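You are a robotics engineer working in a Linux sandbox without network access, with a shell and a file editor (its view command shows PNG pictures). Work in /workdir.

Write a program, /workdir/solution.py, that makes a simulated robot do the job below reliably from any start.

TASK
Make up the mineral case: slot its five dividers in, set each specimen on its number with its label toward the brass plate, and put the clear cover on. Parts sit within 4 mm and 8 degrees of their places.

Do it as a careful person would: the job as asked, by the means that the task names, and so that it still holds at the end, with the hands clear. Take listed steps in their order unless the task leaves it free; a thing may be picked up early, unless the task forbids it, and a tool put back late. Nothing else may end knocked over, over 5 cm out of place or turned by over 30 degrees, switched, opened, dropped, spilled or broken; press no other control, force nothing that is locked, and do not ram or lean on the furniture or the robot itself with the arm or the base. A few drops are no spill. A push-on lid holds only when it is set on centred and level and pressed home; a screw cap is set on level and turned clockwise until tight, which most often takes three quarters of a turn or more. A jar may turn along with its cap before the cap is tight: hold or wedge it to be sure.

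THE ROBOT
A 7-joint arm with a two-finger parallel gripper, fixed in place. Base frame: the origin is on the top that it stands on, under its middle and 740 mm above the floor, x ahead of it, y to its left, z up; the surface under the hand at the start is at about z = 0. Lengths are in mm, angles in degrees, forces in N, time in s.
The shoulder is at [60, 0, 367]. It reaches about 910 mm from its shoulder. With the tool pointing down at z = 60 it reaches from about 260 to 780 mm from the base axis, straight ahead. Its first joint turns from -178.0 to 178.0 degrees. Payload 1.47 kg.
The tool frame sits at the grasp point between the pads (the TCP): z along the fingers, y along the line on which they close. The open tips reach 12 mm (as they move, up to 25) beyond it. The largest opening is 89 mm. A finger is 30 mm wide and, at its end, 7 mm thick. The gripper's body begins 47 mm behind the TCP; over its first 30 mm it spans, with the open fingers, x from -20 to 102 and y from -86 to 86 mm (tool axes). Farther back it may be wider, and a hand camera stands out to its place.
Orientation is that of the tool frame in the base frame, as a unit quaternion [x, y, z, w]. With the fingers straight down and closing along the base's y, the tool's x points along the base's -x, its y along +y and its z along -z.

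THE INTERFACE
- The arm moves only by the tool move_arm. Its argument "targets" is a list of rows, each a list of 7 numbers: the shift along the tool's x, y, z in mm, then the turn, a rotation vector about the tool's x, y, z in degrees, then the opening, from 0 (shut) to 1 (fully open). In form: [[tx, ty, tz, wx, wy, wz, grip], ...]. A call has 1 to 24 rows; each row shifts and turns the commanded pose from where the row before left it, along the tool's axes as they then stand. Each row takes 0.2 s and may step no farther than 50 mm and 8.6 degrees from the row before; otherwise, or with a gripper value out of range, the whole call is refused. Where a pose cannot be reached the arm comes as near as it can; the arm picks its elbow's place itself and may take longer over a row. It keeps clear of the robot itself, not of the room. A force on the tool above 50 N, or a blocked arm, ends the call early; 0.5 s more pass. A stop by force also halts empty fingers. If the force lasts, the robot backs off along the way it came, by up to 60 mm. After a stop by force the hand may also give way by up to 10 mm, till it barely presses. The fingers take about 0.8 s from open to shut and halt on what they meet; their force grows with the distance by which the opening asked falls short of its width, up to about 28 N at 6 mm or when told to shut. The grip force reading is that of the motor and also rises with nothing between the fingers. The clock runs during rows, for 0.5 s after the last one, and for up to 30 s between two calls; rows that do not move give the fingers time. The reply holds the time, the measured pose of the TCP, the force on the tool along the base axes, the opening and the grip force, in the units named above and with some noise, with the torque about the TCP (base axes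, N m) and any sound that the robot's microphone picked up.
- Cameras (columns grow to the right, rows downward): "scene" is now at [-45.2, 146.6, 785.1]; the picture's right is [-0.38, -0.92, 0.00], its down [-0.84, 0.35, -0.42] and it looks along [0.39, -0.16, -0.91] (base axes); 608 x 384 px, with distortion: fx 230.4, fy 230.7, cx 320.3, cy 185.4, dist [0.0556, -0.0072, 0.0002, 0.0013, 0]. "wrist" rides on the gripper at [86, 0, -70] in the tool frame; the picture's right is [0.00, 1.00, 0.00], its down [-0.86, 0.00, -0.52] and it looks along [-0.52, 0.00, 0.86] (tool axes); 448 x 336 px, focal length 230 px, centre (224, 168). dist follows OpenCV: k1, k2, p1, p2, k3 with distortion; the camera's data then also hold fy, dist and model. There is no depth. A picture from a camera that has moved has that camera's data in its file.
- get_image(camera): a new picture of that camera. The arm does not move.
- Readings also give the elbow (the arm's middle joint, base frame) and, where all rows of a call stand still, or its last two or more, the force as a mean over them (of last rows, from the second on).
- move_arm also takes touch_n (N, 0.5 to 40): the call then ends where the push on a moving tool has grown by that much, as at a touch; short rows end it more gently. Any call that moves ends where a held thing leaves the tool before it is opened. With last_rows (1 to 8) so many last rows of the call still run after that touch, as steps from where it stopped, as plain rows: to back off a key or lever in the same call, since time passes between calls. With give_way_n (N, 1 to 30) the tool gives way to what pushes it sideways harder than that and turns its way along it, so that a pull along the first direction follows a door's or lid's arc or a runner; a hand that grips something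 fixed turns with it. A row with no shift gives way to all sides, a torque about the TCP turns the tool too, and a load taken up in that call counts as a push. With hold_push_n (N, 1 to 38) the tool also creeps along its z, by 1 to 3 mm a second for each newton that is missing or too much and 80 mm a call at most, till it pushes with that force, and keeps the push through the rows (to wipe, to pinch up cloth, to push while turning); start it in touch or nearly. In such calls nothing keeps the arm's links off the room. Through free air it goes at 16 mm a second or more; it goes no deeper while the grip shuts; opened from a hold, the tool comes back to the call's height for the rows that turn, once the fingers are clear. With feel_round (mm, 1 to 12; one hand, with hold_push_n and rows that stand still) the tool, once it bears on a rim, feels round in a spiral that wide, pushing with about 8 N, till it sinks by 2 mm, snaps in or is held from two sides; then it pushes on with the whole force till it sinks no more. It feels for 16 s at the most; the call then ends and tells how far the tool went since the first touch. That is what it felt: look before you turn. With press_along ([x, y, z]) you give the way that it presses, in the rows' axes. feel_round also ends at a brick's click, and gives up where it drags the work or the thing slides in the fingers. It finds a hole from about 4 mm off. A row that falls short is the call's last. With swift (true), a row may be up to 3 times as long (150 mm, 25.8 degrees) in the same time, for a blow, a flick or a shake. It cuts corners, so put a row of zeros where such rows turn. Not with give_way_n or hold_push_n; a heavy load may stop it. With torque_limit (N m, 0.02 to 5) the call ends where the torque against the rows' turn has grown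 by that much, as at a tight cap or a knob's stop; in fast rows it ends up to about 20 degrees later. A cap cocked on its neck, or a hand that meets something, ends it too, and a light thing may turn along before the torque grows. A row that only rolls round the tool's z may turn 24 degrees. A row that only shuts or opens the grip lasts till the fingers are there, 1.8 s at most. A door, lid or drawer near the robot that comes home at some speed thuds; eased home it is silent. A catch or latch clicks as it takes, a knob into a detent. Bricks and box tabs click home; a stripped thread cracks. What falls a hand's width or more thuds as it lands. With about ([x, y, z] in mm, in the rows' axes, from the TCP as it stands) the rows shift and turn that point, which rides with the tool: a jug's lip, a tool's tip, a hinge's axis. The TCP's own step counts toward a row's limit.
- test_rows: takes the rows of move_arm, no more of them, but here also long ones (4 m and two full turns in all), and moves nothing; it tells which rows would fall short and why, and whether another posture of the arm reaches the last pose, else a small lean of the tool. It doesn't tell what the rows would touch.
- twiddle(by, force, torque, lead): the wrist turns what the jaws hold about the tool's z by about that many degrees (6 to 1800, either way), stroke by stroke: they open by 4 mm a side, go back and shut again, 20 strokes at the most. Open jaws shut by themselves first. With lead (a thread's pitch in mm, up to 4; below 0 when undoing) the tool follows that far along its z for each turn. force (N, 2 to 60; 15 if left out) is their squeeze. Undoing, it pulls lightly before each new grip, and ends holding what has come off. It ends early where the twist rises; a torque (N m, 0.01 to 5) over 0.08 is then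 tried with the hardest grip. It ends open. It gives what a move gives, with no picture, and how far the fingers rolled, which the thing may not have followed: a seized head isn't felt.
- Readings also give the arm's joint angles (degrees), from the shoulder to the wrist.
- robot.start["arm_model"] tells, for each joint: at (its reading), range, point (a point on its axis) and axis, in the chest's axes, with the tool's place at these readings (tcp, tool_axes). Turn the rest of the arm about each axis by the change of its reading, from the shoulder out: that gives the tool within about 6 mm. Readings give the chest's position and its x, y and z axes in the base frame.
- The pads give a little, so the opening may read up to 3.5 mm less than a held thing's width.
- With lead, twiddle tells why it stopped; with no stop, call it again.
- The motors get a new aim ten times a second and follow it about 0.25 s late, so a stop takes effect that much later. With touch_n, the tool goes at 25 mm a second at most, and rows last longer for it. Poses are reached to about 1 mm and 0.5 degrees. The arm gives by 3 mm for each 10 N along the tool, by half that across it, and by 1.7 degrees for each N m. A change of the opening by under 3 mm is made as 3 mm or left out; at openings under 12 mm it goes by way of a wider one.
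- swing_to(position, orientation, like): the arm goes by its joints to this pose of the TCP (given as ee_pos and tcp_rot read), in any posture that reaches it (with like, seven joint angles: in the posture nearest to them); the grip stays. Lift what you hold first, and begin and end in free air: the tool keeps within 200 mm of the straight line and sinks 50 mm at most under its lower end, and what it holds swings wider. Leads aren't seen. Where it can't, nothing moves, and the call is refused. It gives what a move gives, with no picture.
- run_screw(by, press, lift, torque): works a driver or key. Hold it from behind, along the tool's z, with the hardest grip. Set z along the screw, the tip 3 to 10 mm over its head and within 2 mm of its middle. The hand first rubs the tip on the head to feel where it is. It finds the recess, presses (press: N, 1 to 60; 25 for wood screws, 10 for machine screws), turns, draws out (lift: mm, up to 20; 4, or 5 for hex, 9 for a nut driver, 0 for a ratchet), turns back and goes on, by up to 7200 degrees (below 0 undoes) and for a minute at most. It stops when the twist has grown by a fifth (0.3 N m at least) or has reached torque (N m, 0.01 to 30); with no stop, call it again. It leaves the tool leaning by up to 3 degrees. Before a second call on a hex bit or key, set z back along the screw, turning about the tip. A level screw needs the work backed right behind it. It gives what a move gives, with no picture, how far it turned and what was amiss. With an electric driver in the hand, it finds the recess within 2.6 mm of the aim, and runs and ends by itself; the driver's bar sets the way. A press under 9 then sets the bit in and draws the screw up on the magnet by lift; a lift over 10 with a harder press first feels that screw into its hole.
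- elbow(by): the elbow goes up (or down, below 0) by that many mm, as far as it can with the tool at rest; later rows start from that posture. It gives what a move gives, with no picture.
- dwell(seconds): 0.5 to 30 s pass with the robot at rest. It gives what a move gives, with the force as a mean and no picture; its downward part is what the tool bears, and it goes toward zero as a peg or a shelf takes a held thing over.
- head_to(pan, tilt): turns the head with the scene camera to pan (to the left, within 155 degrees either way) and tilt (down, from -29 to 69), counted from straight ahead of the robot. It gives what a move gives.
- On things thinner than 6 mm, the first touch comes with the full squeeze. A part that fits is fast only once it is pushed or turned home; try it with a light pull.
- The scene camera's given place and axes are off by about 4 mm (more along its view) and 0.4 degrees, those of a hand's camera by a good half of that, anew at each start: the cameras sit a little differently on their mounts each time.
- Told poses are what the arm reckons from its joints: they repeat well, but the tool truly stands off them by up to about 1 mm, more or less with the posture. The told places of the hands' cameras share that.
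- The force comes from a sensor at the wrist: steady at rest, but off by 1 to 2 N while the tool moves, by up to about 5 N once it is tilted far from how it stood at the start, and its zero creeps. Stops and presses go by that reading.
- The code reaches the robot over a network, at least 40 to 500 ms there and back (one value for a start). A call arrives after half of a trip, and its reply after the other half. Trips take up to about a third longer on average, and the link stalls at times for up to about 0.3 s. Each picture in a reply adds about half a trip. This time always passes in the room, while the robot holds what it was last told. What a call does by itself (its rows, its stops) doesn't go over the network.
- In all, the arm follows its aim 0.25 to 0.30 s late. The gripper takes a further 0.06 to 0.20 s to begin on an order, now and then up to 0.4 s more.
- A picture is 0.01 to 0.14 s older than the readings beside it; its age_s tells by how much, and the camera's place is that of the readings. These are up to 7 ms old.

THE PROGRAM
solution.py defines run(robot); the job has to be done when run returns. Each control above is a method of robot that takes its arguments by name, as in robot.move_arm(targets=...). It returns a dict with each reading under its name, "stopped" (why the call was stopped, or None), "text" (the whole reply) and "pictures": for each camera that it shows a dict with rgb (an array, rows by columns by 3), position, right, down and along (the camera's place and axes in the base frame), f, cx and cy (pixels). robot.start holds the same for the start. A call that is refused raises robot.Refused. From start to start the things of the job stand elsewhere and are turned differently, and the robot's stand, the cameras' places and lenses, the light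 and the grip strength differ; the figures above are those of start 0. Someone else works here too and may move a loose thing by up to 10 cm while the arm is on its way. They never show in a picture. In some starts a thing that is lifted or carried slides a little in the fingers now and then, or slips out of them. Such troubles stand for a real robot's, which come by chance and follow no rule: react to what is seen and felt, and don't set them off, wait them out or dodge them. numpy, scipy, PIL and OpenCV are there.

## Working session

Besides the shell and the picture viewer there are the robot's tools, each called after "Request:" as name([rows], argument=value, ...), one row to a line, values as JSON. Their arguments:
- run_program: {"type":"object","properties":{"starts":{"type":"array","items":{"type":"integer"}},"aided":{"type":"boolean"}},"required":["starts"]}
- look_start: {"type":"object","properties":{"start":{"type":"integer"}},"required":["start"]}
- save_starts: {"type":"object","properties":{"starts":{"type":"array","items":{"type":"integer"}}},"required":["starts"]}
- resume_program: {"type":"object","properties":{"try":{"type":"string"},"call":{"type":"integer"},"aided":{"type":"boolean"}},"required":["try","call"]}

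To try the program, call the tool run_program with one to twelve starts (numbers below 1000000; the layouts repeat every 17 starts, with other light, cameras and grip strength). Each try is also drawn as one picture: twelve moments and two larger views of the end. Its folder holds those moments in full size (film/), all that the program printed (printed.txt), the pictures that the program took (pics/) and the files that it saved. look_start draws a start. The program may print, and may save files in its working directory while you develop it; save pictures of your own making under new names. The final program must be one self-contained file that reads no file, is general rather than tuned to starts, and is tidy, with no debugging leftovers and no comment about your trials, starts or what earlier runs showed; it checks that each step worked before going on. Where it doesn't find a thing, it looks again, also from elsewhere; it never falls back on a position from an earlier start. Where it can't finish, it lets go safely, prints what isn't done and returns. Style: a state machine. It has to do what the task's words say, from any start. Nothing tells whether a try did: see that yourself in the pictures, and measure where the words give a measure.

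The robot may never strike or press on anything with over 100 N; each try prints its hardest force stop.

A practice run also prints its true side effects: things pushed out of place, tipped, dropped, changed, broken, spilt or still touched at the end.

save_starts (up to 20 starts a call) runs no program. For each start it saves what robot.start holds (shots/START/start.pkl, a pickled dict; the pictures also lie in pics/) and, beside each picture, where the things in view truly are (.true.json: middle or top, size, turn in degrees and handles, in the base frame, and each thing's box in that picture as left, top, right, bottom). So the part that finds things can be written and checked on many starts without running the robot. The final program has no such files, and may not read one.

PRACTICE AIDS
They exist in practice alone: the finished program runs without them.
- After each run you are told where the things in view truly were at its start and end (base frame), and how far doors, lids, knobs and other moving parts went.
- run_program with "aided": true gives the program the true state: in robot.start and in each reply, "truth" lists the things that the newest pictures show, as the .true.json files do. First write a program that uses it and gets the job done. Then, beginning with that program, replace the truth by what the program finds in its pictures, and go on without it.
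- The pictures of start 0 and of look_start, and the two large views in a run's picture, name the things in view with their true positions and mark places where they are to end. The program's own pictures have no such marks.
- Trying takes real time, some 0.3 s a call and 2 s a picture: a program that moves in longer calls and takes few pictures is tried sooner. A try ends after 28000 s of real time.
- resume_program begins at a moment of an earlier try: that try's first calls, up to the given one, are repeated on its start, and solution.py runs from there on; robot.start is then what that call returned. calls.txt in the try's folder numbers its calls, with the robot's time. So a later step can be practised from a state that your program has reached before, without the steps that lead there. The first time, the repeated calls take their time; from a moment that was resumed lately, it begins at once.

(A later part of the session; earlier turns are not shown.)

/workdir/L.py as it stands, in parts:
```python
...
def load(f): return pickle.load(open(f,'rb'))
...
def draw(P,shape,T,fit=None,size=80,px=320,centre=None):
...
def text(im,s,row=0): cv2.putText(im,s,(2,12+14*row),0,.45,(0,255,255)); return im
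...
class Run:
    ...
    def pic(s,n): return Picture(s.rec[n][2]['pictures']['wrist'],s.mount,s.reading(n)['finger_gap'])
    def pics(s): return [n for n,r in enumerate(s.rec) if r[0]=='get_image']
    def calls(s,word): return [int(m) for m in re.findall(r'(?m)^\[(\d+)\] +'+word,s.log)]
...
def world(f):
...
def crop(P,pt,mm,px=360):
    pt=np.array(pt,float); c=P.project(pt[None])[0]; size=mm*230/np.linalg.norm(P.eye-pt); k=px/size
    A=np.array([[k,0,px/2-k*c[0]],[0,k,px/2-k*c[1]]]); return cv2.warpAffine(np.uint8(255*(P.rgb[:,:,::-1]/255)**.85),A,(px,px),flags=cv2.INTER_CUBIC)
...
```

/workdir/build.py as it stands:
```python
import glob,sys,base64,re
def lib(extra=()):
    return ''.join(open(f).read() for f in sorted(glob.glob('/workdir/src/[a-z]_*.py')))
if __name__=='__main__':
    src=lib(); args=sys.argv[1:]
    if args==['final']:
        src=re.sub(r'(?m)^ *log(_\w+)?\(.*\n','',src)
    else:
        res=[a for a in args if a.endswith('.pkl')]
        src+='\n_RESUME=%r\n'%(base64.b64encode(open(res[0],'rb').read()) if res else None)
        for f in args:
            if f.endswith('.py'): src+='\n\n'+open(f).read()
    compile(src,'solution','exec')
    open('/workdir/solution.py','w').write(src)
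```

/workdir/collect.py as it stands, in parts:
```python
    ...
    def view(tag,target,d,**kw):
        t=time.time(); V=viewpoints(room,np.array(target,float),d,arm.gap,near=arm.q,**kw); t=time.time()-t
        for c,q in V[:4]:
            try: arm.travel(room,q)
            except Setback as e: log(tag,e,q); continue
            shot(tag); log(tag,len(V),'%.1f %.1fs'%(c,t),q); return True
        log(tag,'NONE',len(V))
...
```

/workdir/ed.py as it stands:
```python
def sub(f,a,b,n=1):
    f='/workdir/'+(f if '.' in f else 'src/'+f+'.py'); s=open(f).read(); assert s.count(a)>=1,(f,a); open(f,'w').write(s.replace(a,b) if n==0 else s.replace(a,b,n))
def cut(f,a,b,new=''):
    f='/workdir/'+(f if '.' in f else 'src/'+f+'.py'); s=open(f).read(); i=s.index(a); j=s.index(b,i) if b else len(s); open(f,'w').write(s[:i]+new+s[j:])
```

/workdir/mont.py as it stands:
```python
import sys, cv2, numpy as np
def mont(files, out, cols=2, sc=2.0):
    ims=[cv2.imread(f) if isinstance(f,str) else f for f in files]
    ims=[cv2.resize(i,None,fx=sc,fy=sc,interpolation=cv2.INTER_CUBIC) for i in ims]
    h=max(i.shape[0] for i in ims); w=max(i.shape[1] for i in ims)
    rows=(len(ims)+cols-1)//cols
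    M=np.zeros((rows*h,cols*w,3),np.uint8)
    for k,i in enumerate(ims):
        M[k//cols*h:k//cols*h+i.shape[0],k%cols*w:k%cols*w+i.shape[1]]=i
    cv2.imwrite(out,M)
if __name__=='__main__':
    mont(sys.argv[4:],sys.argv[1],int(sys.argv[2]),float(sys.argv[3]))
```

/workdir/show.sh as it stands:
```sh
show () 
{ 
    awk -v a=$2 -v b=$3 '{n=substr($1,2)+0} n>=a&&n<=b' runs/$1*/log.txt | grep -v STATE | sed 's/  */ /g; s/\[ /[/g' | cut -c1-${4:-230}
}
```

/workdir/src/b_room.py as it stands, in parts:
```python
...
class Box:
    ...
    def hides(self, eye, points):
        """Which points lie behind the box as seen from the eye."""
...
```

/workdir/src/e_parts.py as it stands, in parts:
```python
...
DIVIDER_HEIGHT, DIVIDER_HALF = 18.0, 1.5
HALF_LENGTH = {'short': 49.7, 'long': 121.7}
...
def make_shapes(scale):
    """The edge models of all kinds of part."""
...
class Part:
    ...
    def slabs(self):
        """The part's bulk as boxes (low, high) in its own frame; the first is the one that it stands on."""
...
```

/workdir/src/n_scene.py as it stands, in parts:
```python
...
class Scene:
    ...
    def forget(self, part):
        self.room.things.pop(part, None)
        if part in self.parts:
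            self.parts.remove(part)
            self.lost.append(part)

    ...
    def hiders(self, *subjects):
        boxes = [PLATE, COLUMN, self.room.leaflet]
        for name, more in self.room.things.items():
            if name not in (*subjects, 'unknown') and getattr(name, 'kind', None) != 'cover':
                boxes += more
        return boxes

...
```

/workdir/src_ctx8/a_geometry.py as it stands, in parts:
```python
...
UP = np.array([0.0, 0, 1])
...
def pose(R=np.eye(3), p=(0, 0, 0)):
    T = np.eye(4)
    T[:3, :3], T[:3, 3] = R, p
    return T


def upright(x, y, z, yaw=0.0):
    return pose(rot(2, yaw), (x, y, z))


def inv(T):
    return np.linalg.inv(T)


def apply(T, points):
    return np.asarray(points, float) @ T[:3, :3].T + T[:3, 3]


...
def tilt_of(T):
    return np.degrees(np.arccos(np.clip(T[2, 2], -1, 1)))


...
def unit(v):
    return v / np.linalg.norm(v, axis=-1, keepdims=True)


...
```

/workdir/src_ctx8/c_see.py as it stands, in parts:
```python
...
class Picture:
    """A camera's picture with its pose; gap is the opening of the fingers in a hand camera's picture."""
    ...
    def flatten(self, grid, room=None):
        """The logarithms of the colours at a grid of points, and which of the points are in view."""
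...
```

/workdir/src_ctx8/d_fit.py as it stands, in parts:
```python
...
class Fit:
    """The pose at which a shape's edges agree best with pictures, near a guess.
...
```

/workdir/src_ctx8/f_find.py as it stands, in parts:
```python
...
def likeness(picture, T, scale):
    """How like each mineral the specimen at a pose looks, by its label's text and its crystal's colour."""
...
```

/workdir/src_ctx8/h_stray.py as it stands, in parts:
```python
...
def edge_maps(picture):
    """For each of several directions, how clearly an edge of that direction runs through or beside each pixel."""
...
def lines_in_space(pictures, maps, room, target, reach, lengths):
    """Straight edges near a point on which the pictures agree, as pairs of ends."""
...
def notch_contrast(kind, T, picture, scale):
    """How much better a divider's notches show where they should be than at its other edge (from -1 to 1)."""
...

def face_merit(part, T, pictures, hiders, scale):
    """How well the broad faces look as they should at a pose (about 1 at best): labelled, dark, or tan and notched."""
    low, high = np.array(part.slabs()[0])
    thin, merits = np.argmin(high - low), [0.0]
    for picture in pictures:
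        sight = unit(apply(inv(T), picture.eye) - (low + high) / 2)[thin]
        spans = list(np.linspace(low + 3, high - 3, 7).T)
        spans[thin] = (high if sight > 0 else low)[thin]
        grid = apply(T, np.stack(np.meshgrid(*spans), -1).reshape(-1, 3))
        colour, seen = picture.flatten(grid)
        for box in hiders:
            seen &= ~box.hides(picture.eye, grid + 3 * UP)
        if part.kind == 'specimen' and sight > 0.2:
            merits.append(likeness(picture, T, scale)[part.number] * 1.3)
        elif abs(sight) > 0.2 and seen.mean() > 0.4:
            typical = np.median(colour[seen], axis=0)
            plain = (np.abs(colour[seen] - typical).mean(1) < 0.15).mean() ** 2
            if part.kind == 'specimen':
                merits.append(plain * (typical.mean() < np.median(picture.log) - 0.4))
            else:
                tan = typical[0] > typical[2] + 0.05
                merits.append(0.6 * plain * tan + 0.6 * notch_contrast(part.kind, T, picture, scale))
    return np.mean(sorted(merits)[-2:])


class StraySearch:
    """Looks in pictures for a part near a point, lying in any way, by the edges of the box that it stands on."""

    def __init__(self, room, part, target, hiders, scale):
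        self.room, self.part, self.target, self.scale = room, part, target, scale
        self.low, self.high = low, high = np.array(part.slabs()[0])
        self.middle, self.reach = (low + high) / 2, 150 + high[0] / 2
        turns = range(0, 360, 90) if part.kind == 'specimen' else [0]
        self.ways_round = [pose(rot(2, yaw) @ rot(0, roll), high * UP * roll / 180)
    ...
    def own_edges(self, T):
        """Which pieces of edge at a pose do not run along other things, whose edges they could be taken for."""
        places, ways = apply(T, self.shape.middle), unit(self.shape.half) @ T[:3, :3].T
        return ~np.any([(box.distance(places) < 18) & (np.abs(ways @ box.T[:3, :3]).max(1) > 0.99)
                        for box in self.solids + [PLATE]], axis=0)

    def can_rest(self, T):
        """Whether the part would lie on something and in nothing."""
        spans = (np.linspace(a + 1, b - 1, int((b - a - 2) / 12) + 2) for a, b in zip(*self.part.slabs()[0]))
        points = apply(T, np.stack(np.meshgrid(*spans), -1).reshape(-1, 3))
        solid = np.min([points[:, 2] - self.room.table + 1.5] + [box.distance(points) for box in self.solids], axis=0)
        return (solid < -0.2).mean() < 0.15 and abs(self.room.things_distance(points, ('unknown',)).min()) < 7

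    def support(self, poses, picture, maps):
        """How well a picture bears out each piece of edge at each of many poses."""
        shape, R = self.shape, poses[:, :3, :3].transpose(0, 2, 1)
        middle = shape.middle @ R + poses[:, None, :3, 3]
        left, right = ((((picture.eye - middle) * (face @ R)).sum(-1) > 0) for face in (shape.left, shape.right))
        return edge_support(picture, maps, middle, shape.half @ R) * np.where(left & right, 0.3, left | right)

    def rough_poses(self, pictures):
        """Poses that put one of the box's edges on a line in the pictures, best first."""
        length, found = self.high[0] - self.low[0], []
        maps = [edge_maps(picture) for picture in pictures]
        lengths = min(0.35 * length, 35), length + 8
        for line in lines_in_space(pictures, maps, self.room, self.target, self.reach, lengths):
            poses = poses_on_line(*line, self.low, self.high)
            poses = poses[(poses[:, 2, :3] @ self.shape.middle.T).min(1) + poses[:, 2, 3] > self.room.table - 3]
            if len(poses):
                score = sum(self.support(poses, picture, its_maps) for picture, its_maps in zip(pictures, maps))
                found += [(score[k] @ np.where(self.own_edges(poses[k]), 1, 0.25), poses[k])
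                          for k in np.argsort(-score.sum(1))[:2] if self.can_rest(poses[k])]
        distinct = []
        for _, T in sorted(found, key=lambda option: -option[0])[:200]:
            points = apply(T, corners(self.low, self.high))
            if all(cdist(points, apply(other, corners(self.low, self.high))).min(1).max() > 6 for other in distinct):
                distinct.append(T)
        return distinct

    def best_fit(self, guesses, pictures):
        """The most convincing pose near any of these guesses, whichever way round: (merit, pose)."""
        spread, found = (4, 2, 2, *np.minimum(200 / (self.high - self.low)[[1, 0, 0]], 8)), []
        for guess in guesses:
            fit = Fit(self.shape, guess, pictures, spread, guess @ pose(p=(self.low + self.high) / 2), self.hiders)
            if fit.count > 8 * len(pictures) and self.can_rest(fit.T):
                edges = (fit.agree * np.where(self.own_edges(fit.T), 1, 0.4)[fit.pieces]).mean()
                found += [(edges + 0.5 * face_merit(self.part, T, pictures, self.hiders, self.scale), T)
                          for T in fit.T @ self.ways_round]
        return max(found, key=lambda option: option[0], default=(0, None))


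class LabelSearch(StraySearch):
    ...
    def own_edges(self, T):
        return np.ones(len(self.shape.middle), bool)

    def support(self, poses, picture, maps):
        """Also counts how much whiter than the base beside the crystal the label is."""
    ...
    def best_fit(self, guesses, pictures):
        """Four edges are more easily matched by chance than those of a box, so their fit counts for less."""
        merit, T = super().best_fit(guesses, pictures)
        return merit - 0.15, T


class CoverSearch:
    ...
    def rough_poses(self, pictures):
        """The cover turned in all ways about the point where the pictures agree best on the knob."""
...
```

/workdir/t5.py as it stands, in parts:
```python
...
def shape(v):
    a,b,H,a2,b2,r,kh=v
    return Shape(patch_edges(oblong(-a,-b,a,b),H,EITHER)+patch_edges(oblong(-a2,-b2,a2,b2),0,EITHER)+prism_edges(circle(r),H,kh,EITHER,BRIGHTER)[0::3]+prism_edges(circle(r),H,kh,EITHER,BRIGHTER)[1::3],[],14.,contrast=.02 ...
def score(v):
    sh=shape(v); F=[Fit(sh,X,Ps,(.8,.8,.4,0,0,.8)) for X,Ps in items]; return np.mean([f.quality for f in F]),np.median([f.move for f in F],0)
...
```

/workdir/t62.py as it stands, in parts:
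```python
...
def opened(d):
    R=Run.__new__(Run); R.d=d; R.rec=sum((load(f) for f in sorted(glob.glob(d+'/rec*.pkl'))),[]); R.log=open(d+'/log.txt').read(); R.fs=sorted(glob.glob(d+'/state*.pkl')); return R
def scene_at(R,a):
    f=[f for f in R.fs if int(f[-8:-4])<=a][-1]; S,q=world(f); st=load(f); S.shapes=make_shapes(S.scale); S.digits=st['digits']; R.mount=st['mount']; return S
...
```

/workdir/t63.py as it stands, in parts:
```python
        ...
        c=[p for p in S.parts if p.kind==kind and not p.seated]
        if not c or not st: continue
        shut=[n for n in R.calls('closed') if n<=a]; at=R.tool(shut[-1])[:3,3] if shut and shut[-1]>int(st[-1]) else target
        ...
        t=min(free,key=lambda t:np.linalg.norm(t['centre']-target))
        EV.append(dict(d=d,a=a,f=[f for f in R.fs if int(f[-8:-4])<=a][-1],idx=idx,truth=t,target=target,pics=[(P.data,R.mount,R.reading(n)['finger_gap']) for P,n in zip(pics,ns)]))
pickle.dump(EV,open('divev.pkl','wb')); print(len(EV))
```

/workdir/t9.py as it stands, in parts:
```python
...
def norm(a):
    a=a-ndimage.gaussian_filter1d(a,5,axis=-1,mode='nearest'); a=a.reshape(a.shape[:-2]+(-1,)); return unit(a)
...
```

```bash
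cd /workdir; python3 rv2.py 041
```

```text
== runs/041_start12 <61 found again True a short>
 79 drop case: [96 short 1.06 t1] grip(0,l0,w3,r0) [128 short 0.97 t15 ERR2/t0]
 170 drop seat: [188 short 0.72 t90] <363 found again False a shor>
 376 drop seat: INSEAT [401 short 0.75 t93] [415 short 0.78 t91] [429 short 0.76 t95] [443 short 0.74 t94] [457 short 0.73 t90] <643 found again False a shor>
 656 drop path: [673 short 1.18 t92] [687 short 0.74 t94] [702 short 0.76 t93] [716 short 0.74 t94] [731 short 0.71 t92] [745 short 0.75 t94] <896 found again False a shor> grip(0,l0,w18,r90) tip3 [933 short 0.75 t94] [947 short 0.76 t94] [962 short 0.74 t93] [978 short 0.71 t127 ERR5/t90] [992 short 0.75 t94] [1006 short 1.06 t0] <1168 found again False a shor>
 1182 drop path: [1200 short 0.75 t94] [1214 short 0.76 t94] [1228 short 1.18 t91] [1236 short 0.52 t157 ERR42/t0] [1251 short 0.57 t34 ERR102/t0] [1259 short 0.57 t169 ERR43/t0] [1267 short 0.54 t15 ERR49/t0] [1275 short 0.61 t56 ERR224/t90] <1469 found again False a shor> grip(0,l0,w18,r90) tip3 [1504 short 1.16 t0] [1516 short 0.50 t141 ERR205/t0] [1524 short 0.60 t18 ERR155/t0] [1532 short 0.55 t139 ERR14/t0] [1540 short 0.00 t-1] [1554 short 0.39 t42 ERR106/t0] <1724 found again False a shor>
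== runs/041_start13 <65 found again True a short>
 83 drop case: [100 short 1.27 t86] grip(0,l0,w18,r90) tip3 [136 short 1.26 t0]
 153 drop path: [170 short 1.22 t11] grip(0,l0,w3,r0) [200 short 1.18 t0]
 236 drop own: [254 short 1.20 t0]
 271 drop path: [288 short 1.27 t93] grip(-30,l0,w18,r90) [318 short 1.36 t91] <318 forced drag> drag [341 short 1.35 t90] grip(0,l0,w18,r90) tip3 [378 short 1.30 t0]
 414 drop path: [431 short 1.30 t87] grip(18,l0,w18,r90) [459 short 1.36 t90] grip(0,l0,w18,r90) tip3 [494 short 1.22 t0]
 530 drop path: [547 short 1.29 t16] grip(0,l0,w3,r0) [577 short 1.19 t0]
 594 drop seat: [611 short 1.06 t88 ERR87/t0] drag [634 short 1.07 t89 ERR84/t0] drag [657 short 1.06 t91 ERR74/t0] drag [681 short 0.85 t95] grip(0,l0,w18,r90) !686 the fingers have not shut on i! [703 short 1.23 t90] grip(0,l0,w18,r90) tip3 [738 short 1.25 t0] !772 it is gone! [788 long 1.20 t91] <788 forced drag> drag [811 long 1.31 t91] <811 forced drag> drag [834 long 1.40 t90] grip(0,l0,w18,r90) tip3 [871 long 1.16 t0]
 888 drop path: [905 long 1.40 t85] grip(0,l0,w18,r90) tip3 [940 long 1.18 t0] <971 DONE []>
== runs/041_start2 <71 found again True a short>
 89 drop case: [106 short 0.53 t6 ERR12/t0] <259 found again False a shor>
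 273 drop case: [290 short 1.27 t92] [304 short 0.79 t0] [312 short 0.00 t-1] [326 short 0.72 t0] [340 short 0.00 t-1] [354 short 0.60 t40 ERR5/t0] <521 found again False a shor> grip(0,l0,w18,r90) tip3 [556 short 0.67 t30 ERR4/t0] [564 short 1.02 t126 ERR80/t0] [578 short 1.26 t0] !583 there is no way to take hold o! [586 short 0.00 t-1] [586 short 0.00 t-1] [594 short 0.81 t13 ERR72/t0] !595 there is no way to take hold o! [598 short 0.00 t-1] [598 short 0.00 t-1] [607 short 1.20 t114 ERR80/t0] !608 there is no way to take hold o! [611 short 0.00 t-1] [611 short 0.00 t-1] [621 short 1.32 t71 ERR81/t0] <621 forced drag> !622 there is no way to take hold o! [625 short 0.00 t-1] [625 short 0.00 t-1] [634 short 1.30 t104 ERR82/t0]
 667 drop path: [684 short 1.29 t90] grip(-8,l0,w18,r90) tip3 [720 short 1.21 t1]
 737 drop path: [754 short 1.19 t0]
== runs/041_start4 <89 found again True specime>
 107 drop own: [124 short 1.19 t4] grip(0,l0,w3,r0) [158 short 1.21 t1]
 178 drop own: [195 short 1.11 t0] grip(0,l0,w3,r0) [225 short 1.09 t0]
 263 drop path: [280 short 1.09 t15 ERR1/t0]
 299 drop path: [316 short 1.16 t89] grip(0,l0,w18,r90) tip3 [351 short 1.14 t0]
 387 drop case: [404 short 1.25 t95] grip(18,l0,w18,r90) [432 short 1.17 t91] grip(0,l0,w18,r90) tip3 [467 short 1.15 t0]
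 484 drop path: [501 short 1.18 t1] !516 left tool! [533 short 1.21 t16] grip(0,l0,w3,r0) [563 short 1.15 t0] !578 left tool! [595 short 1.21 t91] grip(8,l0,w18,r90) tip3 [630 short 1.26 t0]
 669 drop seat: [686 short 0.00 t-1] <851 found again False a shor> [866 short 0.80 t89] grip(0,l0,w18,r90) tip3 [901 short 1.06 t1] !916 left tool! [933 short 1.21 t91] grip(0,l0,w18,r90) tip3 [970 short 1.14 t0]
 1014 drop own: [1032 long 1.28 t90] grip(0,l0,w18,r90) tip3 [1071 long 1.20 t0]
 1088 drop path: [1105 long 1.24 t6] grip(0,l0,w3,r0) [1135 long 1.20 t1] <1166 DONE []>
== runs/041_start7 <66 found again True a short>
 84 drop own: [101 short 1.10 t0]
 118 drop seat: [135 short 1.04 t8] grip(0,l0,w3,r0) [169 short 1.12 t1]
 213 drop case: [231 short 1.23 t96] grip(0,l0,w18,r90) tip3 [273 short 1.18 t1]
 311 drop seat: [328 short 1.09 t8] grip(0,l0,w3,r0) [358 short 1.13 t0]
 375 drop seat: [392 short 1.07 t90] <392 forced drag> drag [415 short 1.08 t90] grip(0,l0,w18,r90) tip3 [453 short 1.12 t0] !468 left tool! [485 short 1.12 t1]
 527 drop path: [544 short 1.06 t1]
 562 drop case: [579 short 1.17 t92] grip(-18,l0,w18,r90) [607 short 1.21 t90] grip(0,l0,w18,r90) tip3 [642 short 1.11 t1]
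 686 drop path: [703 long 1.06 t1] grip(0,l0,w3,r0) [733 long 1.03 t0]
 750 drop path: [767 long 0.87 t163 ERR2/t0] <798 DONE []>
== runs/041_start9 <62 found again True a short>
 80 drop path: [97 short 1.30 t90] <97 forced drag> drag [120 short 1.32 t90] grip(0,l0,w18,r90) tip3 [157 short 1.27 t0]
 193 drop path: [211 short 1.33 t88] grip(18,l0,w18,r90) [239 short 1.36 t91] grip(0,l0,w18,r90) tip3 [274 short 1.27 t0]
 310 drop case: [327 short 1.32 t104] grip(0,l20,w18,r90) [355 short 1.37 t91] grip(0,l0,w18,r90) tip3 [391 short 1.27 t0]
 408 drop case: [425 short 1.29 t95] grip(0,l0,w18,r90) tip3 [461 short 1.31 t0] !474 left tool! [491 short 1.36 t90] grip(0,l0,w18,r90) tip3 [527 short 1.32 t0]
 563 drop seat: [580 short 0.95 t8] grip(0,l0,w3,r0) [610 short 1.24 t1]
 627 drop seat: [644 short 0.95 t8] grip(0,l0,w3,r0) [674 short 1.24 t0] !708 it is gone! [724 long 1.42 t90] grip(0,l0,w18,r90) tip3 [761 long 1.06 t17 ERR2/t0]
 778 drop seat: INSEAT <797 DONE []>
```

```bash
cd /workdir && cat > v7.py <<'E'
from t62 import *
ims=[]
for spec in sys.argv[1:]:
    run,n,*pt=spec.split(':'); n=int(n); R=opened(glob.glob('runs/'+run)[0]); S=scene_at(R,n)
    a=max(x for x in R.calls('STATE retrieve')+R.calls('NOTE stray') if x<n)
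    ns=[k for k in R.pics() if a<k<=n]
    pt=list(map(float,pt[0].split(','))) if pt else S.case[:3,3]
    for k in (ns[:2]+ns[-2:]): ims.append(text(crop(R.pic(k),pt,230,340),'%s %d'%(run,k)))
rows=[np.hstack(ims[i:i+4]) for i in range(0,len(ims),4)]
cv2.imwrite('view/a.png',np.vstack(rows))
E
. ./show.sh; show 041_start13 611 611; show 041_start4 686 686;  show 041_start4 866 866; python3 v7.py 041_start12:188:212,170,20 041_start2:106:175,354,14 041_start4:686 041_start13:611:380,-110,0
```

```text
[611] NOTE stray a short divider 1.06 (array([366.4, -90.8, -5.3]), 88, array([87.1, 49.9, -13. , 84.4, 88.4, 0. ]))
[686] NOTE stray a short divider 0 False
[866] NOTE stray a short divider 0.80 (array([346.6, -160.4, 12.7]), 89, array([-0.4, -0. , 0.9, -0.3, 88.9, 90. ]))
[866] plan a short divider RIGHT (np.float64(-0.0), 0) 0 18.00 90.00 8.19
```

View /workdir/view/a.png

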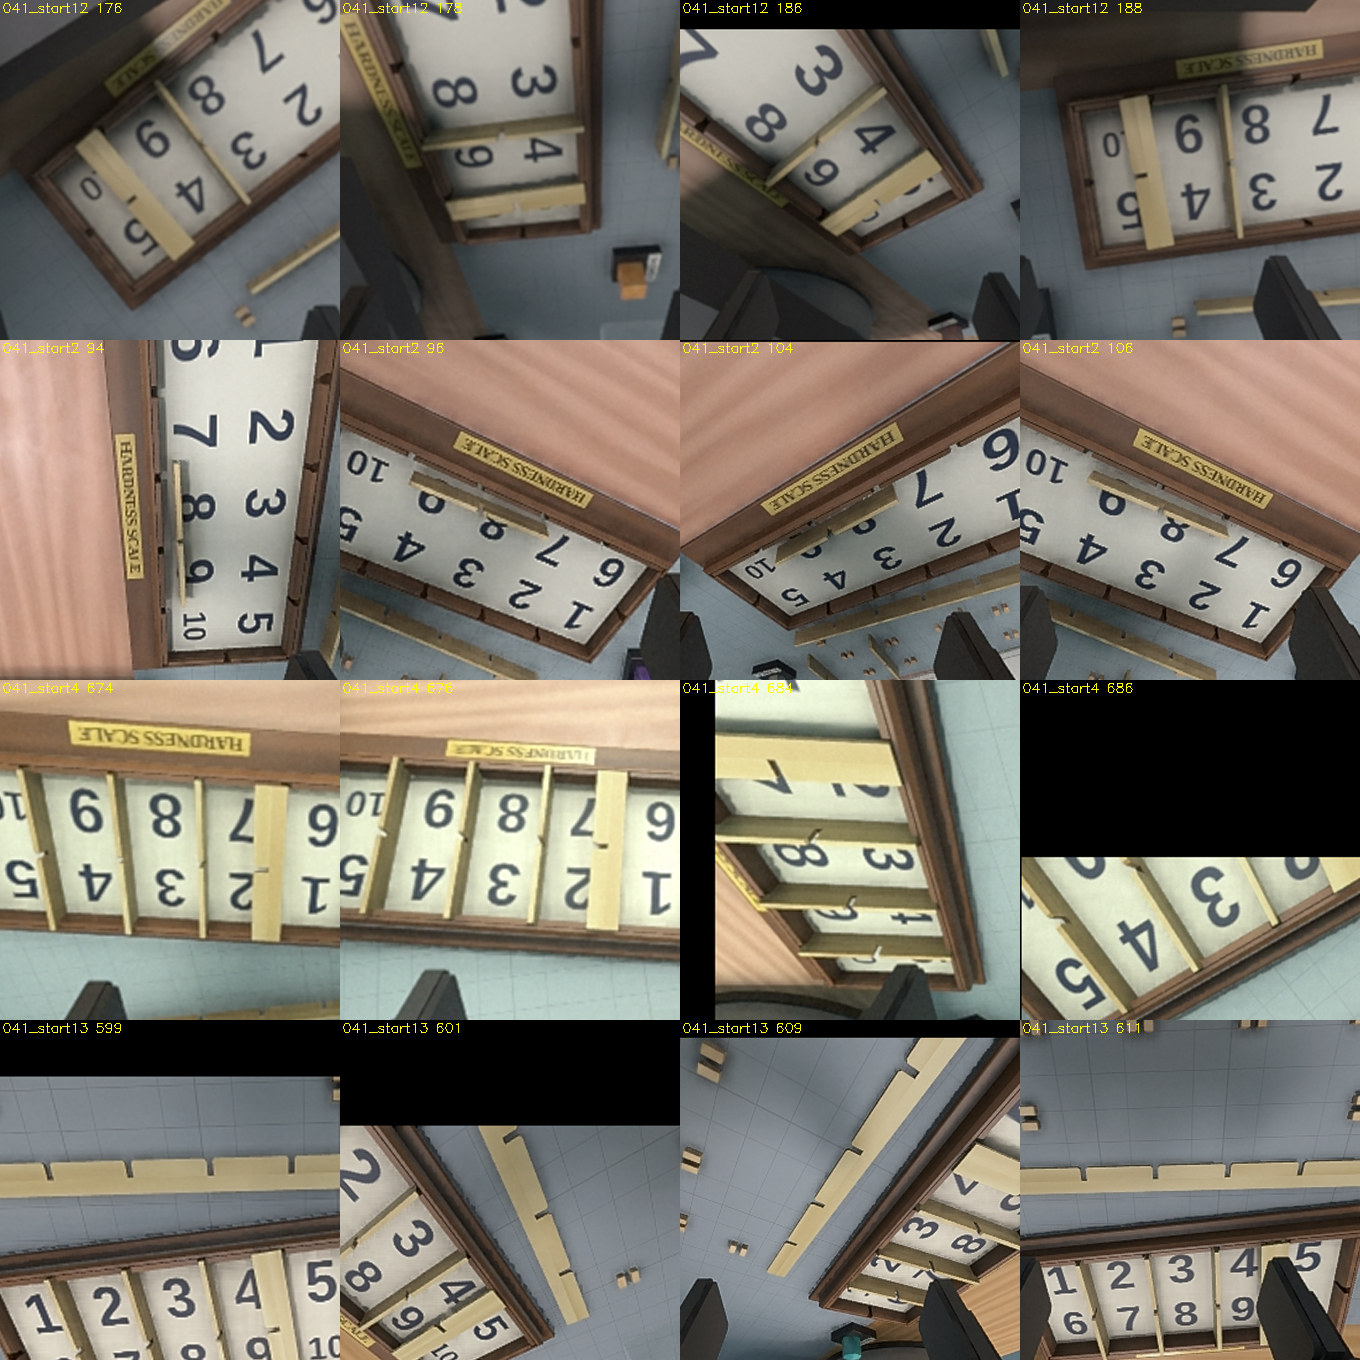

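```bash
cd /workdir && grep -A16 "^def ends_sharply" src/f_find.py; grep -A12 "def flatten" src/c_see.py; sed -i 's/        if not c or not st: continue/        if not c or not st or len(ns)<4 or load([f for f in R.fs if int(f[-8:-4])<=a][-1]).get("lost") or ("040_start8" in d and a>1000): continue/; s/truth=t,target/truth=t,all=list(tr),target/' t63.py && python3 t63.py && cat > t64.py <<'E'
from L import *
import multiprocessing as mp
EV=load('divev.pkl')
def setup(D):
    S,q=world(D['f']); S.lost=[]; p=S.parts[D['idx']]; S.forget(p); S.shapes=make_shapes(S.scale)
    return S,p,[Picture(*x) for x in D['pics']]
def one(i):
    D=EV[i]; S,p,P=setup(D); t=D['truth']; X=StraySearch(S.room,p,D['target'],S.hiders(),S.scale); far=P[:4]
    H=X.rough_poses(far)[:60]; out=[]
    spread=(4, 2, 2, *np.minimum(200 / (X.high - X.low)[[1, 0, 0]], 8))
    for k,G in enumerate(H):
        fit = Fit(X.shape, G, far, spread, G @ pose(p=(X.low + X.high) / 2), X.hiders)
        if not(fit.count > 8 * 4 and X.can_rest(fit.T)): continue
        G=fit.T; t=min(D['all'],key=lambda t:np.linalg.norm(apply(G,X.middle)-t['centre']))
        off=np.linalg.norm(apply(G,X.middle)-t['centre']); dt=abs(abs(tilt_of(G)-90)-abs(t['tilt']-90))
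        out.append(dict(k=k,T=G,off=off,dt=dt,tilt=t['tilt'],agree=fit.agree,pieces=fit.pieces,own=X.own_edges(G)))
    return out
if __name__=='__main__':
    cv2.setNumThreads(1)
    with mp.Pool(2) as pool: pickle.dump(pool.map(one,range(len(EV)),1),open('divres.pkl','wb'))
E
OMP_NUM_THREADS=1 OPENBLAS_NUM_THREADS=1 timeout 575 python3 t64.py
```

```text
def ends_sharply(picture, kind, T, scale):
    """Whether a divider's bright top runs its whole length and no farther, as far as that can be seen."""
    half = HALF_LENGTH[kind] * scale
    stretches = [(a, a + 0.4 * half) for a in half * np.array([-0.95, -0.5, 0.1, 0.55])]
    stretches += [(-half - 14, -half - 3), (half + 3, half + 14)]
    grid = np.array([[[(x, y, DIVIDER_HEIGHT * scale) for x in np.linspace(*stretch, 9)] for y in (-4, 0, 4)]
                     for stretch in stretches])
    colour, seen = picture.flatten(apply(T, grid))
    warm = np.median(colour.mean(-1) + 0.5 * (colour[..., 0] - colour[..., 2]), axis=-1)
    ridge, seen = warm[:, 1] - np.maximum(warm[:, 0], warm[:, 2]), seen.all((1, 2))
    along, beyond = ridge[:4][seen[:4]], ridge[4:][seen[4:]]
    return not len(along) or not ((along < 0.2 * np.median(along)).any() or (beyond > 0.6 * np.median(along)).any())
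    def flatten(self, grid, room=None):
        """The logarithms of the colours at a grid of points, and which of the points are in view."""
        uv = self.project(grid)
        seen = self.shows(uv)
        if room is not None:
            seen &= ~room.hidden(self.eye, grid)
        return self.sample(self.log, uv), seen


def plane_grid(T, width, height, step):
    """Points in a pose's xy plane: columns run along its x, rows along its y."""
    x = (np.arange(int(width / step) | 1) - (int(width / step) | 1) // 2) * step
    y = (np.arange(int(height / step) | 1) - (int(height / step) | 1) // 2) * step
191
```

```bash
cd /workdir && ls -la divres.pkl divev.pkl; cat > t66.py <<'E'
from t64 import *
RES=load('divres.pkl'); print(len(RES),len(EV))
rows=[]
for i,(D,H) in enumerate(zip(EV,RES)):
    S,p,P=setup(D); X=StraySearch(S.room,p,D['target'],S.hiders(),S.scale); half=HALF_LENGTH[p.kind]*S.scale
    for h in H:
        T=h['T']; F=[]
        for pic in P[:4]:
            sight=unit(apply(inv(T),pic.eye)-X.middle)[1]
            if abs(sight)<.2: continue
            y=1.5*np.sign(sight)
            def patch(x0,x1,n=7):
                g=apply(T,[(x,y,z) for x in np.linspace(x0,x1,n) for z in np.linspace(3,15,7)]); c,seen=pic.flatten(g)
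                for b in X.hiders: seen&=~b.hides(pic.eye,g+3*UP)
                return c,seen
            c,seen=patch(-half+3,half-3)
            if seen.mean()<=.4: continue
            ty=np.median(c[seen],axis=0); plain=(np.abs(c[seen]-ty).mean(1)<.15).mean()
            gb=c[seen,1]-c[seen,2]; rg=c[seen,0]-c[seen,1]
            ends=[]
            for s in (1,-1):
                ci,si=patch(s*(half-9),s*(half-3),3); co,so=patch(s*(half+6),s*(half+16),3)
                ends.append(np.abs(np.median(ci,0)-np.median(co,0)).max() if si.mean()>.6 and so.mean()>.6 else np.nan)
            F.append([ty[0]-ty[1],ty[1]-ty[2],ty.mean()-np.median(pic.log),plain,*ends,*[notch_contrast(p.kind,W,pic,S.scale) for W in T@X.ways_round[:1]],np.percentile(gb-rg,15)])
        h.update(i=i,F=np.array(F),face=max(face_merit(p,W,P[:4],X.hiders,S.scale) for W in T@X.ways_round),kind=p.kind); rows.append(h)
pickle.dump(rows,open('divrows.pkl','wb'))
E
python3 t66.py; cat > t67.py <<'E'
from L import *
import warnings; warnings.simplefilter('ignore')
rows=load('divrows.pkl')
good=[h for h in rows if h['off']<4 and h['dt']<10 and len(h['F'])]; bad=[h for h in rows if h['off']>(55 if h['kind']=='short' else 120) and len(h['F']) and h['agree'].mean()+.5*h['face']>.8]
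print(len(good),len(bad))
for nm,S in (('good',good),('bad',bad)):
    A=np.array([[*np.nanmedian(h['F'],0),h['agree'].mean(),h['face']] for h in S]); A=np.c_[A,A[:,1]-A[:,0],np.nanmin(A[:,4:6],1)]; A[:,6]=abs(A[:,6])
    print(nm,'rg gb br plain e1 e2 notch y15 edges face yel endmin'); print(np.nanpercentile(A,[0,1,5,25,50,75,95,99,100],axis=0))
E
python3 t67.py
```

```text
-rw-r--r-- 1 agent agent 601749757 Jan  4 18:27 divev.pkl
-rw-r--r-- 1 agent agent  13304043 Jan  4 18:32 divres.pkl
191 191
841 531
good rg gb br plain e1 e2 notch y15 edges face yel endmin
[[-0.02  0.16 -0.8   0.27  0.04  0.04  0.03 -0.1   0.42  0.22 -0.05  0.04]
 [ 0.01  0.18 -0.77  0.57  0.06  0.13  0.05  0.02  0.58  0.41  0.07  0.05]
 [ 0.04  0.21 -0.68  0.67  0.22  0.24  0.21  0.05  0.63  0.55  0.08  0.18]
 [ 0.09  0.29 -0.55  0.78  0.38  0.41  0.49  0.11  0.71  0.7   0.14  0.34]
 [ 0.14  0.36 -0.39  0.84  0.61  0.6   0.67  0.18  0.76  0.82  0.22  0.49]
 [ 0.21  0.44  0.21  0.9   0.81  0.78  0.88  0.23  0.81  1.04  0.27  0.66]
 [ 0.31  0.54  0.43  0.97  1.03  1.02  0.95  0.28  0.87  1.09  0.34  0.94]
 [ 0.34  0.57  0.49  1.    1.36  1.36  0.97  0.3   0.89  1.16  0.36  1.03]
 [ 0.36  0.6   0.57  1.    1.43  1.42  0.97  0.31  0.91  1.18  0.38  1.06]]
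bad rg gb br plain e1 e2 notch y15 edges face yel endmin
[[-0.14 -0.05 -1.38  0.16  0.    0.    0.   -0.21  0.39  0.   -0.17  0.  ]
 [-0.1  -0.01 -1.25  0.23  0.01  0.    0.   -0.2   0.42  0.2  -0.16  0.  ]
 [ 0.06  0.09 -1.04  0.3   0.01  0.01  0.03 -0.14  0.49  0.3  -0.09  0.01]
 [ 0.1   0.2  -0.49  0.56  0.03  0.04  0.21 -0.04  0.6   0.47  0.03  0.03]
 [ 0.13  0.28 -0.06  0.76  0.06  0.07  0.54  0.08  0.68  0.68  0.13  0.05]
 [ 0.22  0.34  0.22  0.85  0.18  0.19  0.88  0.17  0.76  0.95  0.21  0.07]
 [ 0.32  0.56  0.34  0.99  0.7   0.67  0.92  0.21  0.81  1.04  0.37  0.32]
 [ 0.4   0.64  0.39  1.    1.26  1.4   0.94  0.39  0.82  1.13  0.49  0.57]
 [ 0.48  0.69  0.48  1.    1.56  1.55  0.96  0.44  0.83  1.17  0.56  0.99]]
```

```bash
cd /workdir && cat > t68.py <<'E'
from L import *
import warnings; warnings.simplefilter('ignore')
from scipy.optimize import minimize
rows=[h for h in load('divrows.pkl') if len(h['F'])]
def feats(h):
    F=h['F']; top2=lambda v:np.mean(sorted([0,*v])[-2:])
    ends=np.nan_to_num(np.nanmedian(F[:,4:6],0),nan=.2)
    return [h['agree'].mean(),(h['agree']*~h['own'][h['pieces']]).mean(),h['face'],np.clip(ends.min()/.3,0,1),np.clip(ends.max()/.3,0,1),np.clip(np.median(F[:,1]-.5*F[:,0])/.15,0,1),1]
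X=np.array([feats(h) for h in rows]); off=np.array([h['off'] for h in rows]); dt=np.array([h['dt'] for h in rows]); ev=np.array([h['i'] for h in rows])
g=(off<4)&(dt<10); b=off>12
sel=g|b
w=minimize(lambda w:np.logaddexp(0,-np.where(g[sel],1,-1)*(X[sel]@w)).sum()+.01*w@w,np.zeros(X.shape[1])).x; print(w/w[0])
far=off>np.array([55 if h['kind']=='short' else 120 for h in rows])
def rep(w,v=False):
    m=X@w; G=[];B=[];wr=[]
    for i in np.unique(ev):
        e=ev==i; G.append(m[e&(off<5)].max(initial=0)); B.append(m[e&far].max(initial=0)); k=np.flatnonzero(e)[np.argmax(m[e])]
        if off[k]>5 or dt[k]>20: wr.append((int(i),round(off[k]),round(dt[k]),round(float(m[k]),2),round(float(G[-1]),2)))
    print(w,'\n good',np.sort(G)[:16],'\n bad',np.sort(B)[::-1][:16],np.unique(ev)[np.argsort(B)[::-1][:8]],'\n',wr)
rep(np.array([1,-.6,.5,0,0,0,0])); rep(np.r_[w[:-1]/w[0],0])
rep(np.array([1,-.2,.5,.35,0,0,-.35])); rep(np.array([1,-.3,.5,.35,0,0,-.35]));rep(np.array([1,-.2,.5,.35,0,.2,-.55]))
print('rank',sorted([min([h['k'] for h,gg in zip(rows,off<5) if gg and h['i']==i],default=99) for i in np.unique(ev)])[-20:])
E
python3 t68.py
```

```text
[ 1.   -0.44  0.48  0.55  0.05  0.17 -1.49]
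[ 1.  -0.6  0.5  0.   0.   0.   0. ] 
 good [0.   0.   0.45 0.47 0.48 0.6  0.68 0.7  0.71 0.79 0.8  0.8  0.81 0.81 0.81 0.84] 
 bad [1.14 1.08 1.06 1.06 1.05 1.05 1.05 1.05 1.04 1.04 1.03 0.94 0.93 0.92 0.9  0.89] [105 118 109 112 117 115  95  96] 
 [(40, 186, 25, 0.63, 0.6), (92, 56, 78, 0.89, 0.8), (93, 117, 87, 0.94, 0.0), (94, 118, 88, 1.03, 0.47), (95, 119, 88, 1.05, 0.48), (96, 120, 88, 1.05, 0.45), (114, 101, 89, 1.04, 0.85), (115, 99, 89, 1.05, 0.84), (116, 96, 89, 1.04, 0.8), (117, 10, 22, 1.07, 0.81), (126, 22, 7, 0.74, 0.0), (145, 127, 18, 0.82, 0.79)]
[ 1.   -0.44  0.48  0.55  0.05  0.17  0.  ] 
 good [0.   0.   1.14 1.16 1.35 1.39 1.48 1.53 1.55 1.56 1.56 1.57 1.57 1.58 1.58 1.58] 
 bad [1.56 1.54 1.51 1.5  1.48 1.47 1.47 1.46 1.45 1.45 1.45 1.44 1.43 1.43 1.42 1.42] [177 120  64   7 121 142   6 187] 
 [(12, 3, 20, 1.82, 1.82), (93, 117, 87, 1.28, 0.0), (94, 118, 88, 1.34, 1.16), (95, 13, 82, 1.43, 1.35), (96, 120, 88, 1.35, 1.14), (116, 6, 13, 1.67, 1.66), (117, 10, 22, 1.82, 1.67), (126, 55, 19, 1.16, 0.0)]
[ 1.   -0.2   0.5   0.35  0.    0.   -0.35] 
 good [0.   0.   0.6  0.61 0.73 0.83 0.88 0.88 0.9  0.9  0.93 0.95 0.95 0.95 0.96 0.96] 
 bad [1.08 0.95 0.95 0.94 0.94 0.93 0.93 0.91 0.91 0.89 0.88 0.87 0.87 0.86 0.86 0.86] [177 105 116 117 118 120 112 172] 
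 [(93, 117, 87, 0.82, 0.0), (94, 118, 88, 0.86, 0.61), (95, 119, 88, 0.86, 0.73), (96, 120, 88, 0.85, 0.6), (126, 22, 7, 0.66, 0.0)]
[ 1.   -0.3   0.5   0.35  0.    0.   -0.35] 
 good [0.   0.   0.54 0.55 0.67 0.83 0.83 0.84 0.88 0.89 0.9  0.91 0.91 0.92 0.92 0.95] 
 bad [1.   0.92 0.9  0.9  0.9  0.87 0.87 0.87 0.87 0.84 0.82 0.82 0.82 0.82 0.81 0.8 ] [177 105 117 116 118 120 112 115] 
 [(93, 117, 87, 0.77, 0.0), (94, 118, 88, 0.82, 0.55), (95, 119, 88, 0.82, 0.67), (96, 120, 88, 0.82, 0.54), (117, 10, 22, 1.07, 1.01), (126, 22, 7, 0.64, 0.0)]
[ 1.   -0.2   0.5   0.35  0.    0.2  -0.55] 
 good [0.   0.   0.6  0.61 0.73 0.83 0.88 0.88 0.9  0.9  0.93 0.95 0.95 0.95 0.96 0.96] 
 bad [1.08 0.95 0.95 0.94 0.94 0.93 0.93 0.91 0.91 0.89 0.88 0.87 0.87 0.86 0.86 0.86] [177 105 116 117 118 112 120 172] 
 [(93, 117, 87, 0.82, 0.0), (94, 118, 88, 0.86, 0.61), (95, 119, 88, 0.86, 0.73), (96, 120, 88, 0.85, 0.6), (126, 17, 80, 0.58, 0.0)]
rank [2, 2, 2, 3, 4, 5, 5, 6, 7, 7, 8, 8, 8, 9, 12, 13, 19, 42, 99, 99]
```

```bash
cd /workdir && cat > t69.py <<'E'
from t64 import *
rows=load('divrows.pkl'); ims=[]
for i in (177,120,64,7,121,142,6,187):
    D=EV[i]; S,p,P=setup(D); X=StraySearch(S.room,p,D['target'],S.hiders(),S.scale)
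    h=max([h for h in rows if h['i']==i and h['off']>55 and len(h['F'])],key=lambda h:h['agree'].mean()+.5*h['face']+.5*np.clip(np.nan_to_num(np.nanmedian(h['F'][:,4:6],0),nan=.2).min()/.3,0,1))
    ims.append(text(draw(P[0],X.shape,h['T'],size=150,px=300),'%d %s %d'%(i,D['d'][5:],D['a'])))
cv2.imwrite('view/a.png',np.vstack([np.hstack(ims[:4]),np.hstack(ims[4:])]))
D=EV[126]; S,p,P=setup(D); X=StraySearch(S.room,p,D['target'],S.hiders(),S.scale); t=D['truth']; print(t,D['target'])
H=X.rough_poses(P[:4]); print(len(H),[(k,round(tilt_of(T))) for k,T in enumerate(H) if np.linalg.norm(apply(T,X.middle)-t['centre'])<14])
T=upright(*np.array(t['centre'])-9*UP,t['yaw']); print(X.can_rest(T),X.best_fit([T],P[:4])[0],apply(inv(S.case),T[:3,3]))
maps=[edge_maps(x) for x in P[:4]]
for a,b in lines_in_space(P[:4],maps,S.room,X.target,X.reach,(35,107)):
    a,b=apply(inv(T),np.array([a,b]))
    if abs(a[1])<8 and abs(b[1])<8: print(a,b)
sc=lambda T:(lambda s:(s.sum(),s@np.where(X.own_edges(T),1,.25)))(sum(X.support(T[None],x,m) for x,m in zip(P,maps))[0])
print(sc(T),np.array([sc(G) for G in H[::8]]).T)
E
python3 -W ignore t69.py
```

```text
{'name': 'short divider', 'centre': [182.0, 335.0, 14.0], 'size': [99.0, 3.0, 18.0], 'yaw': 95.0, 'tilt': 0, 'foot_top_z': [5.0, 23.0]} [153.02 326.78  10.92]
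25 [(6, 97)]
True 0.6944116509015255 [ 17.42 -35.8    6.08]
[ 3.22 -1.41 14.92] [49.28 -1.24 13.42]
[49.08  2.32 17.92] [ 3.8   2.67 19.42]
[-19.19   5.1   -3.08] [-55.37   7.79   1.42]
[-46.35  -2.29  16.42] [-16.7   -5.92   5.92]
[49.43  4.   19.42] [-45.8    3.66  19.42]
[-3.49  2.2  17.92] [-48.22   2.41  19.42]
[48.04  2.85 19.42] [ 0.24  2.09 17.92]
[-52.11   5.89  -6.08] [-8.47  5.41 -6.08]
[-49.29  -1.36  13.42] [ 1.19 -1.09 11.92]
[ 4.18 -1.69 11.92] [47.12 -0.22 14.92]
[38.6   2.39 17.92] [ 2.31  2.53 19.42]
[92.48  4.1  -0.08] [145.35   2.38  -0.08]
[ 6.22  2.39 20.92] [49.19  1.72 19.42]
[-45.47   2.38  20.92] [ 0.97  1.74 19.42]
(np.float64(29.11503296196461), np.float64(7.278758240491152)) [[22.06 26.29 25.06  2.53]
 [11.68  6.57  2.6  -4.51]]
```

View /workdir/view/a.png

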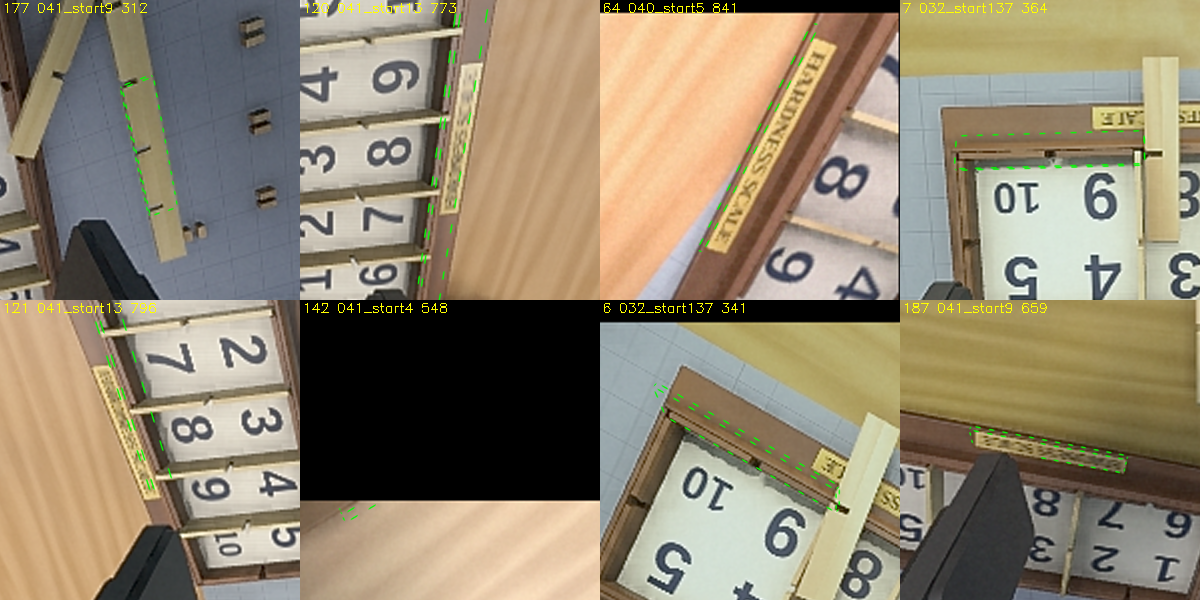

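```bash
cd /workdir && cat > e_.py <<'E'
from ed import *
cut('h_stray',"def face_merit(","class StraySearch",'''def colours_on_face(picture, T, low, high, hiders):
    """The colours of a box's broad face that is turned to the camera; None unless much of it is in good view."""
    thin = np.argmin(high - low)
    sight = unit(apply(inv(T), picture.eye) - (low + high) / 2)[thin]
    spans = list(np.linspace(low + 3, high - 3, 7).T)
    spans[thin] = (high if sight > 0 else low)[thin]
    grid = apply(T, np.stack(np.meshgrid(*spans), -1).reshape(-1, 3))
    colour, seen = picture.flatten(grid)
    for box in hiders:
        seen &= ~box.hides(picture.eye, grid + 3 * UP)
    return colour[seen] if abs(sight) > 0.2 and seen.mean() > 0.4 else None


def end_contrast(kind, T, pictures, hiders, scale):
    """How clearly a divider's colour stops at both of its ends (from 0 to 1)."""
    half, contrasts = np.array([6, DIVIDER_HALF, DIVIDER_HEIGHT / 2]), []
    for side in (1, -1):
        middles = [np.array([side * (HALF_LENGTH[kind] * scale + beyond), 0, half[2]]) for beyond in (-6, 11)]
        pairs = [[colours_on_face(picture, T, middle - half, middle + half, hiders) for middle in middles]
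                 for picture in pictures]
        steps = [np.abs(np.median(inside, axis=0) - np.median(outside, axis=0)).max()
                 for inside, outside in pairs if inside is not None and outside is not None]
        contrasts.append(np.median(steps or [0.15]) / 0.3)
    return min(*contrasts, 1)


def face_merit(part, T, pictures, hiders, scale):
    """How well the broad faces look as they should at a pose (about 1 at best): labelled, dark, or tan and notched."""
    merits = [0.0]
    for picture in pictures:
        colours = colours_on_face(picture, T, *np.array(part.slabs()[0]), hiders)
        if part.kind == 'specimen' and unit(apply(inv(T), picture.eye))[2] > 0.2:
            merits.append(likeness(picture, T, scale)[part.number] * 1.3)
        elif colours is not None:
            red, green, blue = typical = np.median(colours, axis=0)
            plain = (np.abs(colours - typical).mean(1) < 0.15).mean() ** 2
            if part.kind == 'specimen':
                merits.append(plain * (typical.mean() < np.median(picture.log) - 0.4))
            else:
                tan = green - blue > max(red - green, 0.08)
                merits.append(0.6 * tan * (plain + notch_contrast(part.kind, T, picture, scale)))
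    endless = part.kind in HALF_LENGTH and 1 - end_contrast(part.kind, T, pictures, hiders, scale)
    return np.mean(sorted(merits)[-2:]) - 0.8 * endless


''')
sub('h_stray',"np.where(self.own_edges(fit.T), 1, 0.4)[fit.pieces]","np.where(self.own_edges(fit.T), 1, borrowed)[fit.pieces]")
sub('h_stray',"""[[1, 0, 0]], 8)), []
""","""[[1, 0, 0]], 8)), []
        borrowed = 0.4 if self.part.kind == 'specimen' else 0.7
""")
sub('h_stray',"""                found += [(score[k] @ np.where(self.own_edges(poses[k]), 1, 0.25), poses[k])
                          for k in np.argsort(-score.sum(1))[:2] if self.can_rest(poses[k])]
""","""                best = [k for k in np.argsort(-score.sum(1))[:8] if self.can_rest(poses[k])][:2]
                found += [(score[k] @ np.where(self.own_edges(poses[k]), 1, 0.25), poses[k]) for k in best]
""")
E
python3 e_.py; cat > t70.py <<'E'
from t64 import *
def one(i):
    D=EV[i]; S,p,P=setup(D); X=StraySearch(S.room,p,D['target'],S.hiders(),S.scale); far=P[:4]; t0=time.time()
    F=[X.best_fit([T],far) for T in X.rough_poses(far)[:36]]; F=[f for f in F if f[1] is not None]; t0=time.time()-t0
    def off(T):
        t=min(D['all'],key=lambda t:np.linalg.norm(apply(T,X.middle)-t['centre'])); return np.linalg.norm(apply(T,X.middle)-t['centre']),abs(tilt_of(T)-t['tilt'])
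    def fin(F):
        m,T=max(F,key=lambda f:f[0],default=(0,None))
        m2,T=X.best_fit([T],P) if T is not None else (0,None)
        return (round(float(m),2),round(float(m2),2),*([round(x) for x in off(T)] if T is not None else (99,99)))
    return i,fin(F),fin([f for f in F if off(f[1])[0]>(55 if p.kind=='short' else 120)]),round(t0)
if __name__=='__main__':
    cv2.setNumThreads(1); sel=[i for i,D in enumerate(EV) if np.linalg.norm(load(D['f'])['case'][:3,3]-D['target'])<190 and i not in(93,94,95,96)]
    with mp.Pool(2) as pool: R=pool.map(one,sel,1)
    print(len(R),max(r[3] for r in R),np.median([r[3] for r in R]))
    print([(r[0],r[1]) for r in R if min(r[1][:2])<.92 or r[1][2]>4 or r[1][3]>20]); print(sorted([(r[2],r[0]) for r in R])[::-1][:14])
E
OMP_NUM_THREADS=1 OPENBLAS_NUM_THREADS=1 timeout 575 python3 t70.py
```

```text
86 8 5.0
[(19, (0.81, 0.83, 1, 2)), (40, (0.83, 0.82, 1, 0)), (41, (0.91, 0.91, 1, 0)), (90, (0.84, 0.85, 1, 0)), (92, (0.95, 0.91, 1, 0)), (99, (0.89, 0.9, 1, 0)), (116, (0.85, 0.85, 96, 91)), (126, (0.87, 0.98, 0, 1)), (160, (0.9, 0.91, 1, 1)), (161, (0.88, 0.9, 1, 1)), (184, (0.89, 0.9, 0, 0)), (190, (0.91, 0.9, 1, 1))]
[((0.86, 0.82, 55, 3), 105), ((0.86, 0.81, 95, 89), 118), ((0.85, 0.85, 96, 91), 116), ((0.84, 0.84, 95, 90), 117), ((0.83, 0.0, 99, 99), 8), ((0.82, 0.84, 109, 89), 112), ((0.81, 0.84, 99, 89), 115), ((0.8, 0.83, 106, 90), 109), ((0.8, 0.78, 212, 19), 149), ((0.79, 0.79, 101, 88), 114), ((0.78, 0.7, 91, 17), 177), ((0.77, 0.7, 76, 111), 172), ((0.75, 0.62, 60, 144), 135), ((0.75, 0.0, 99, 99), 103)]
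```

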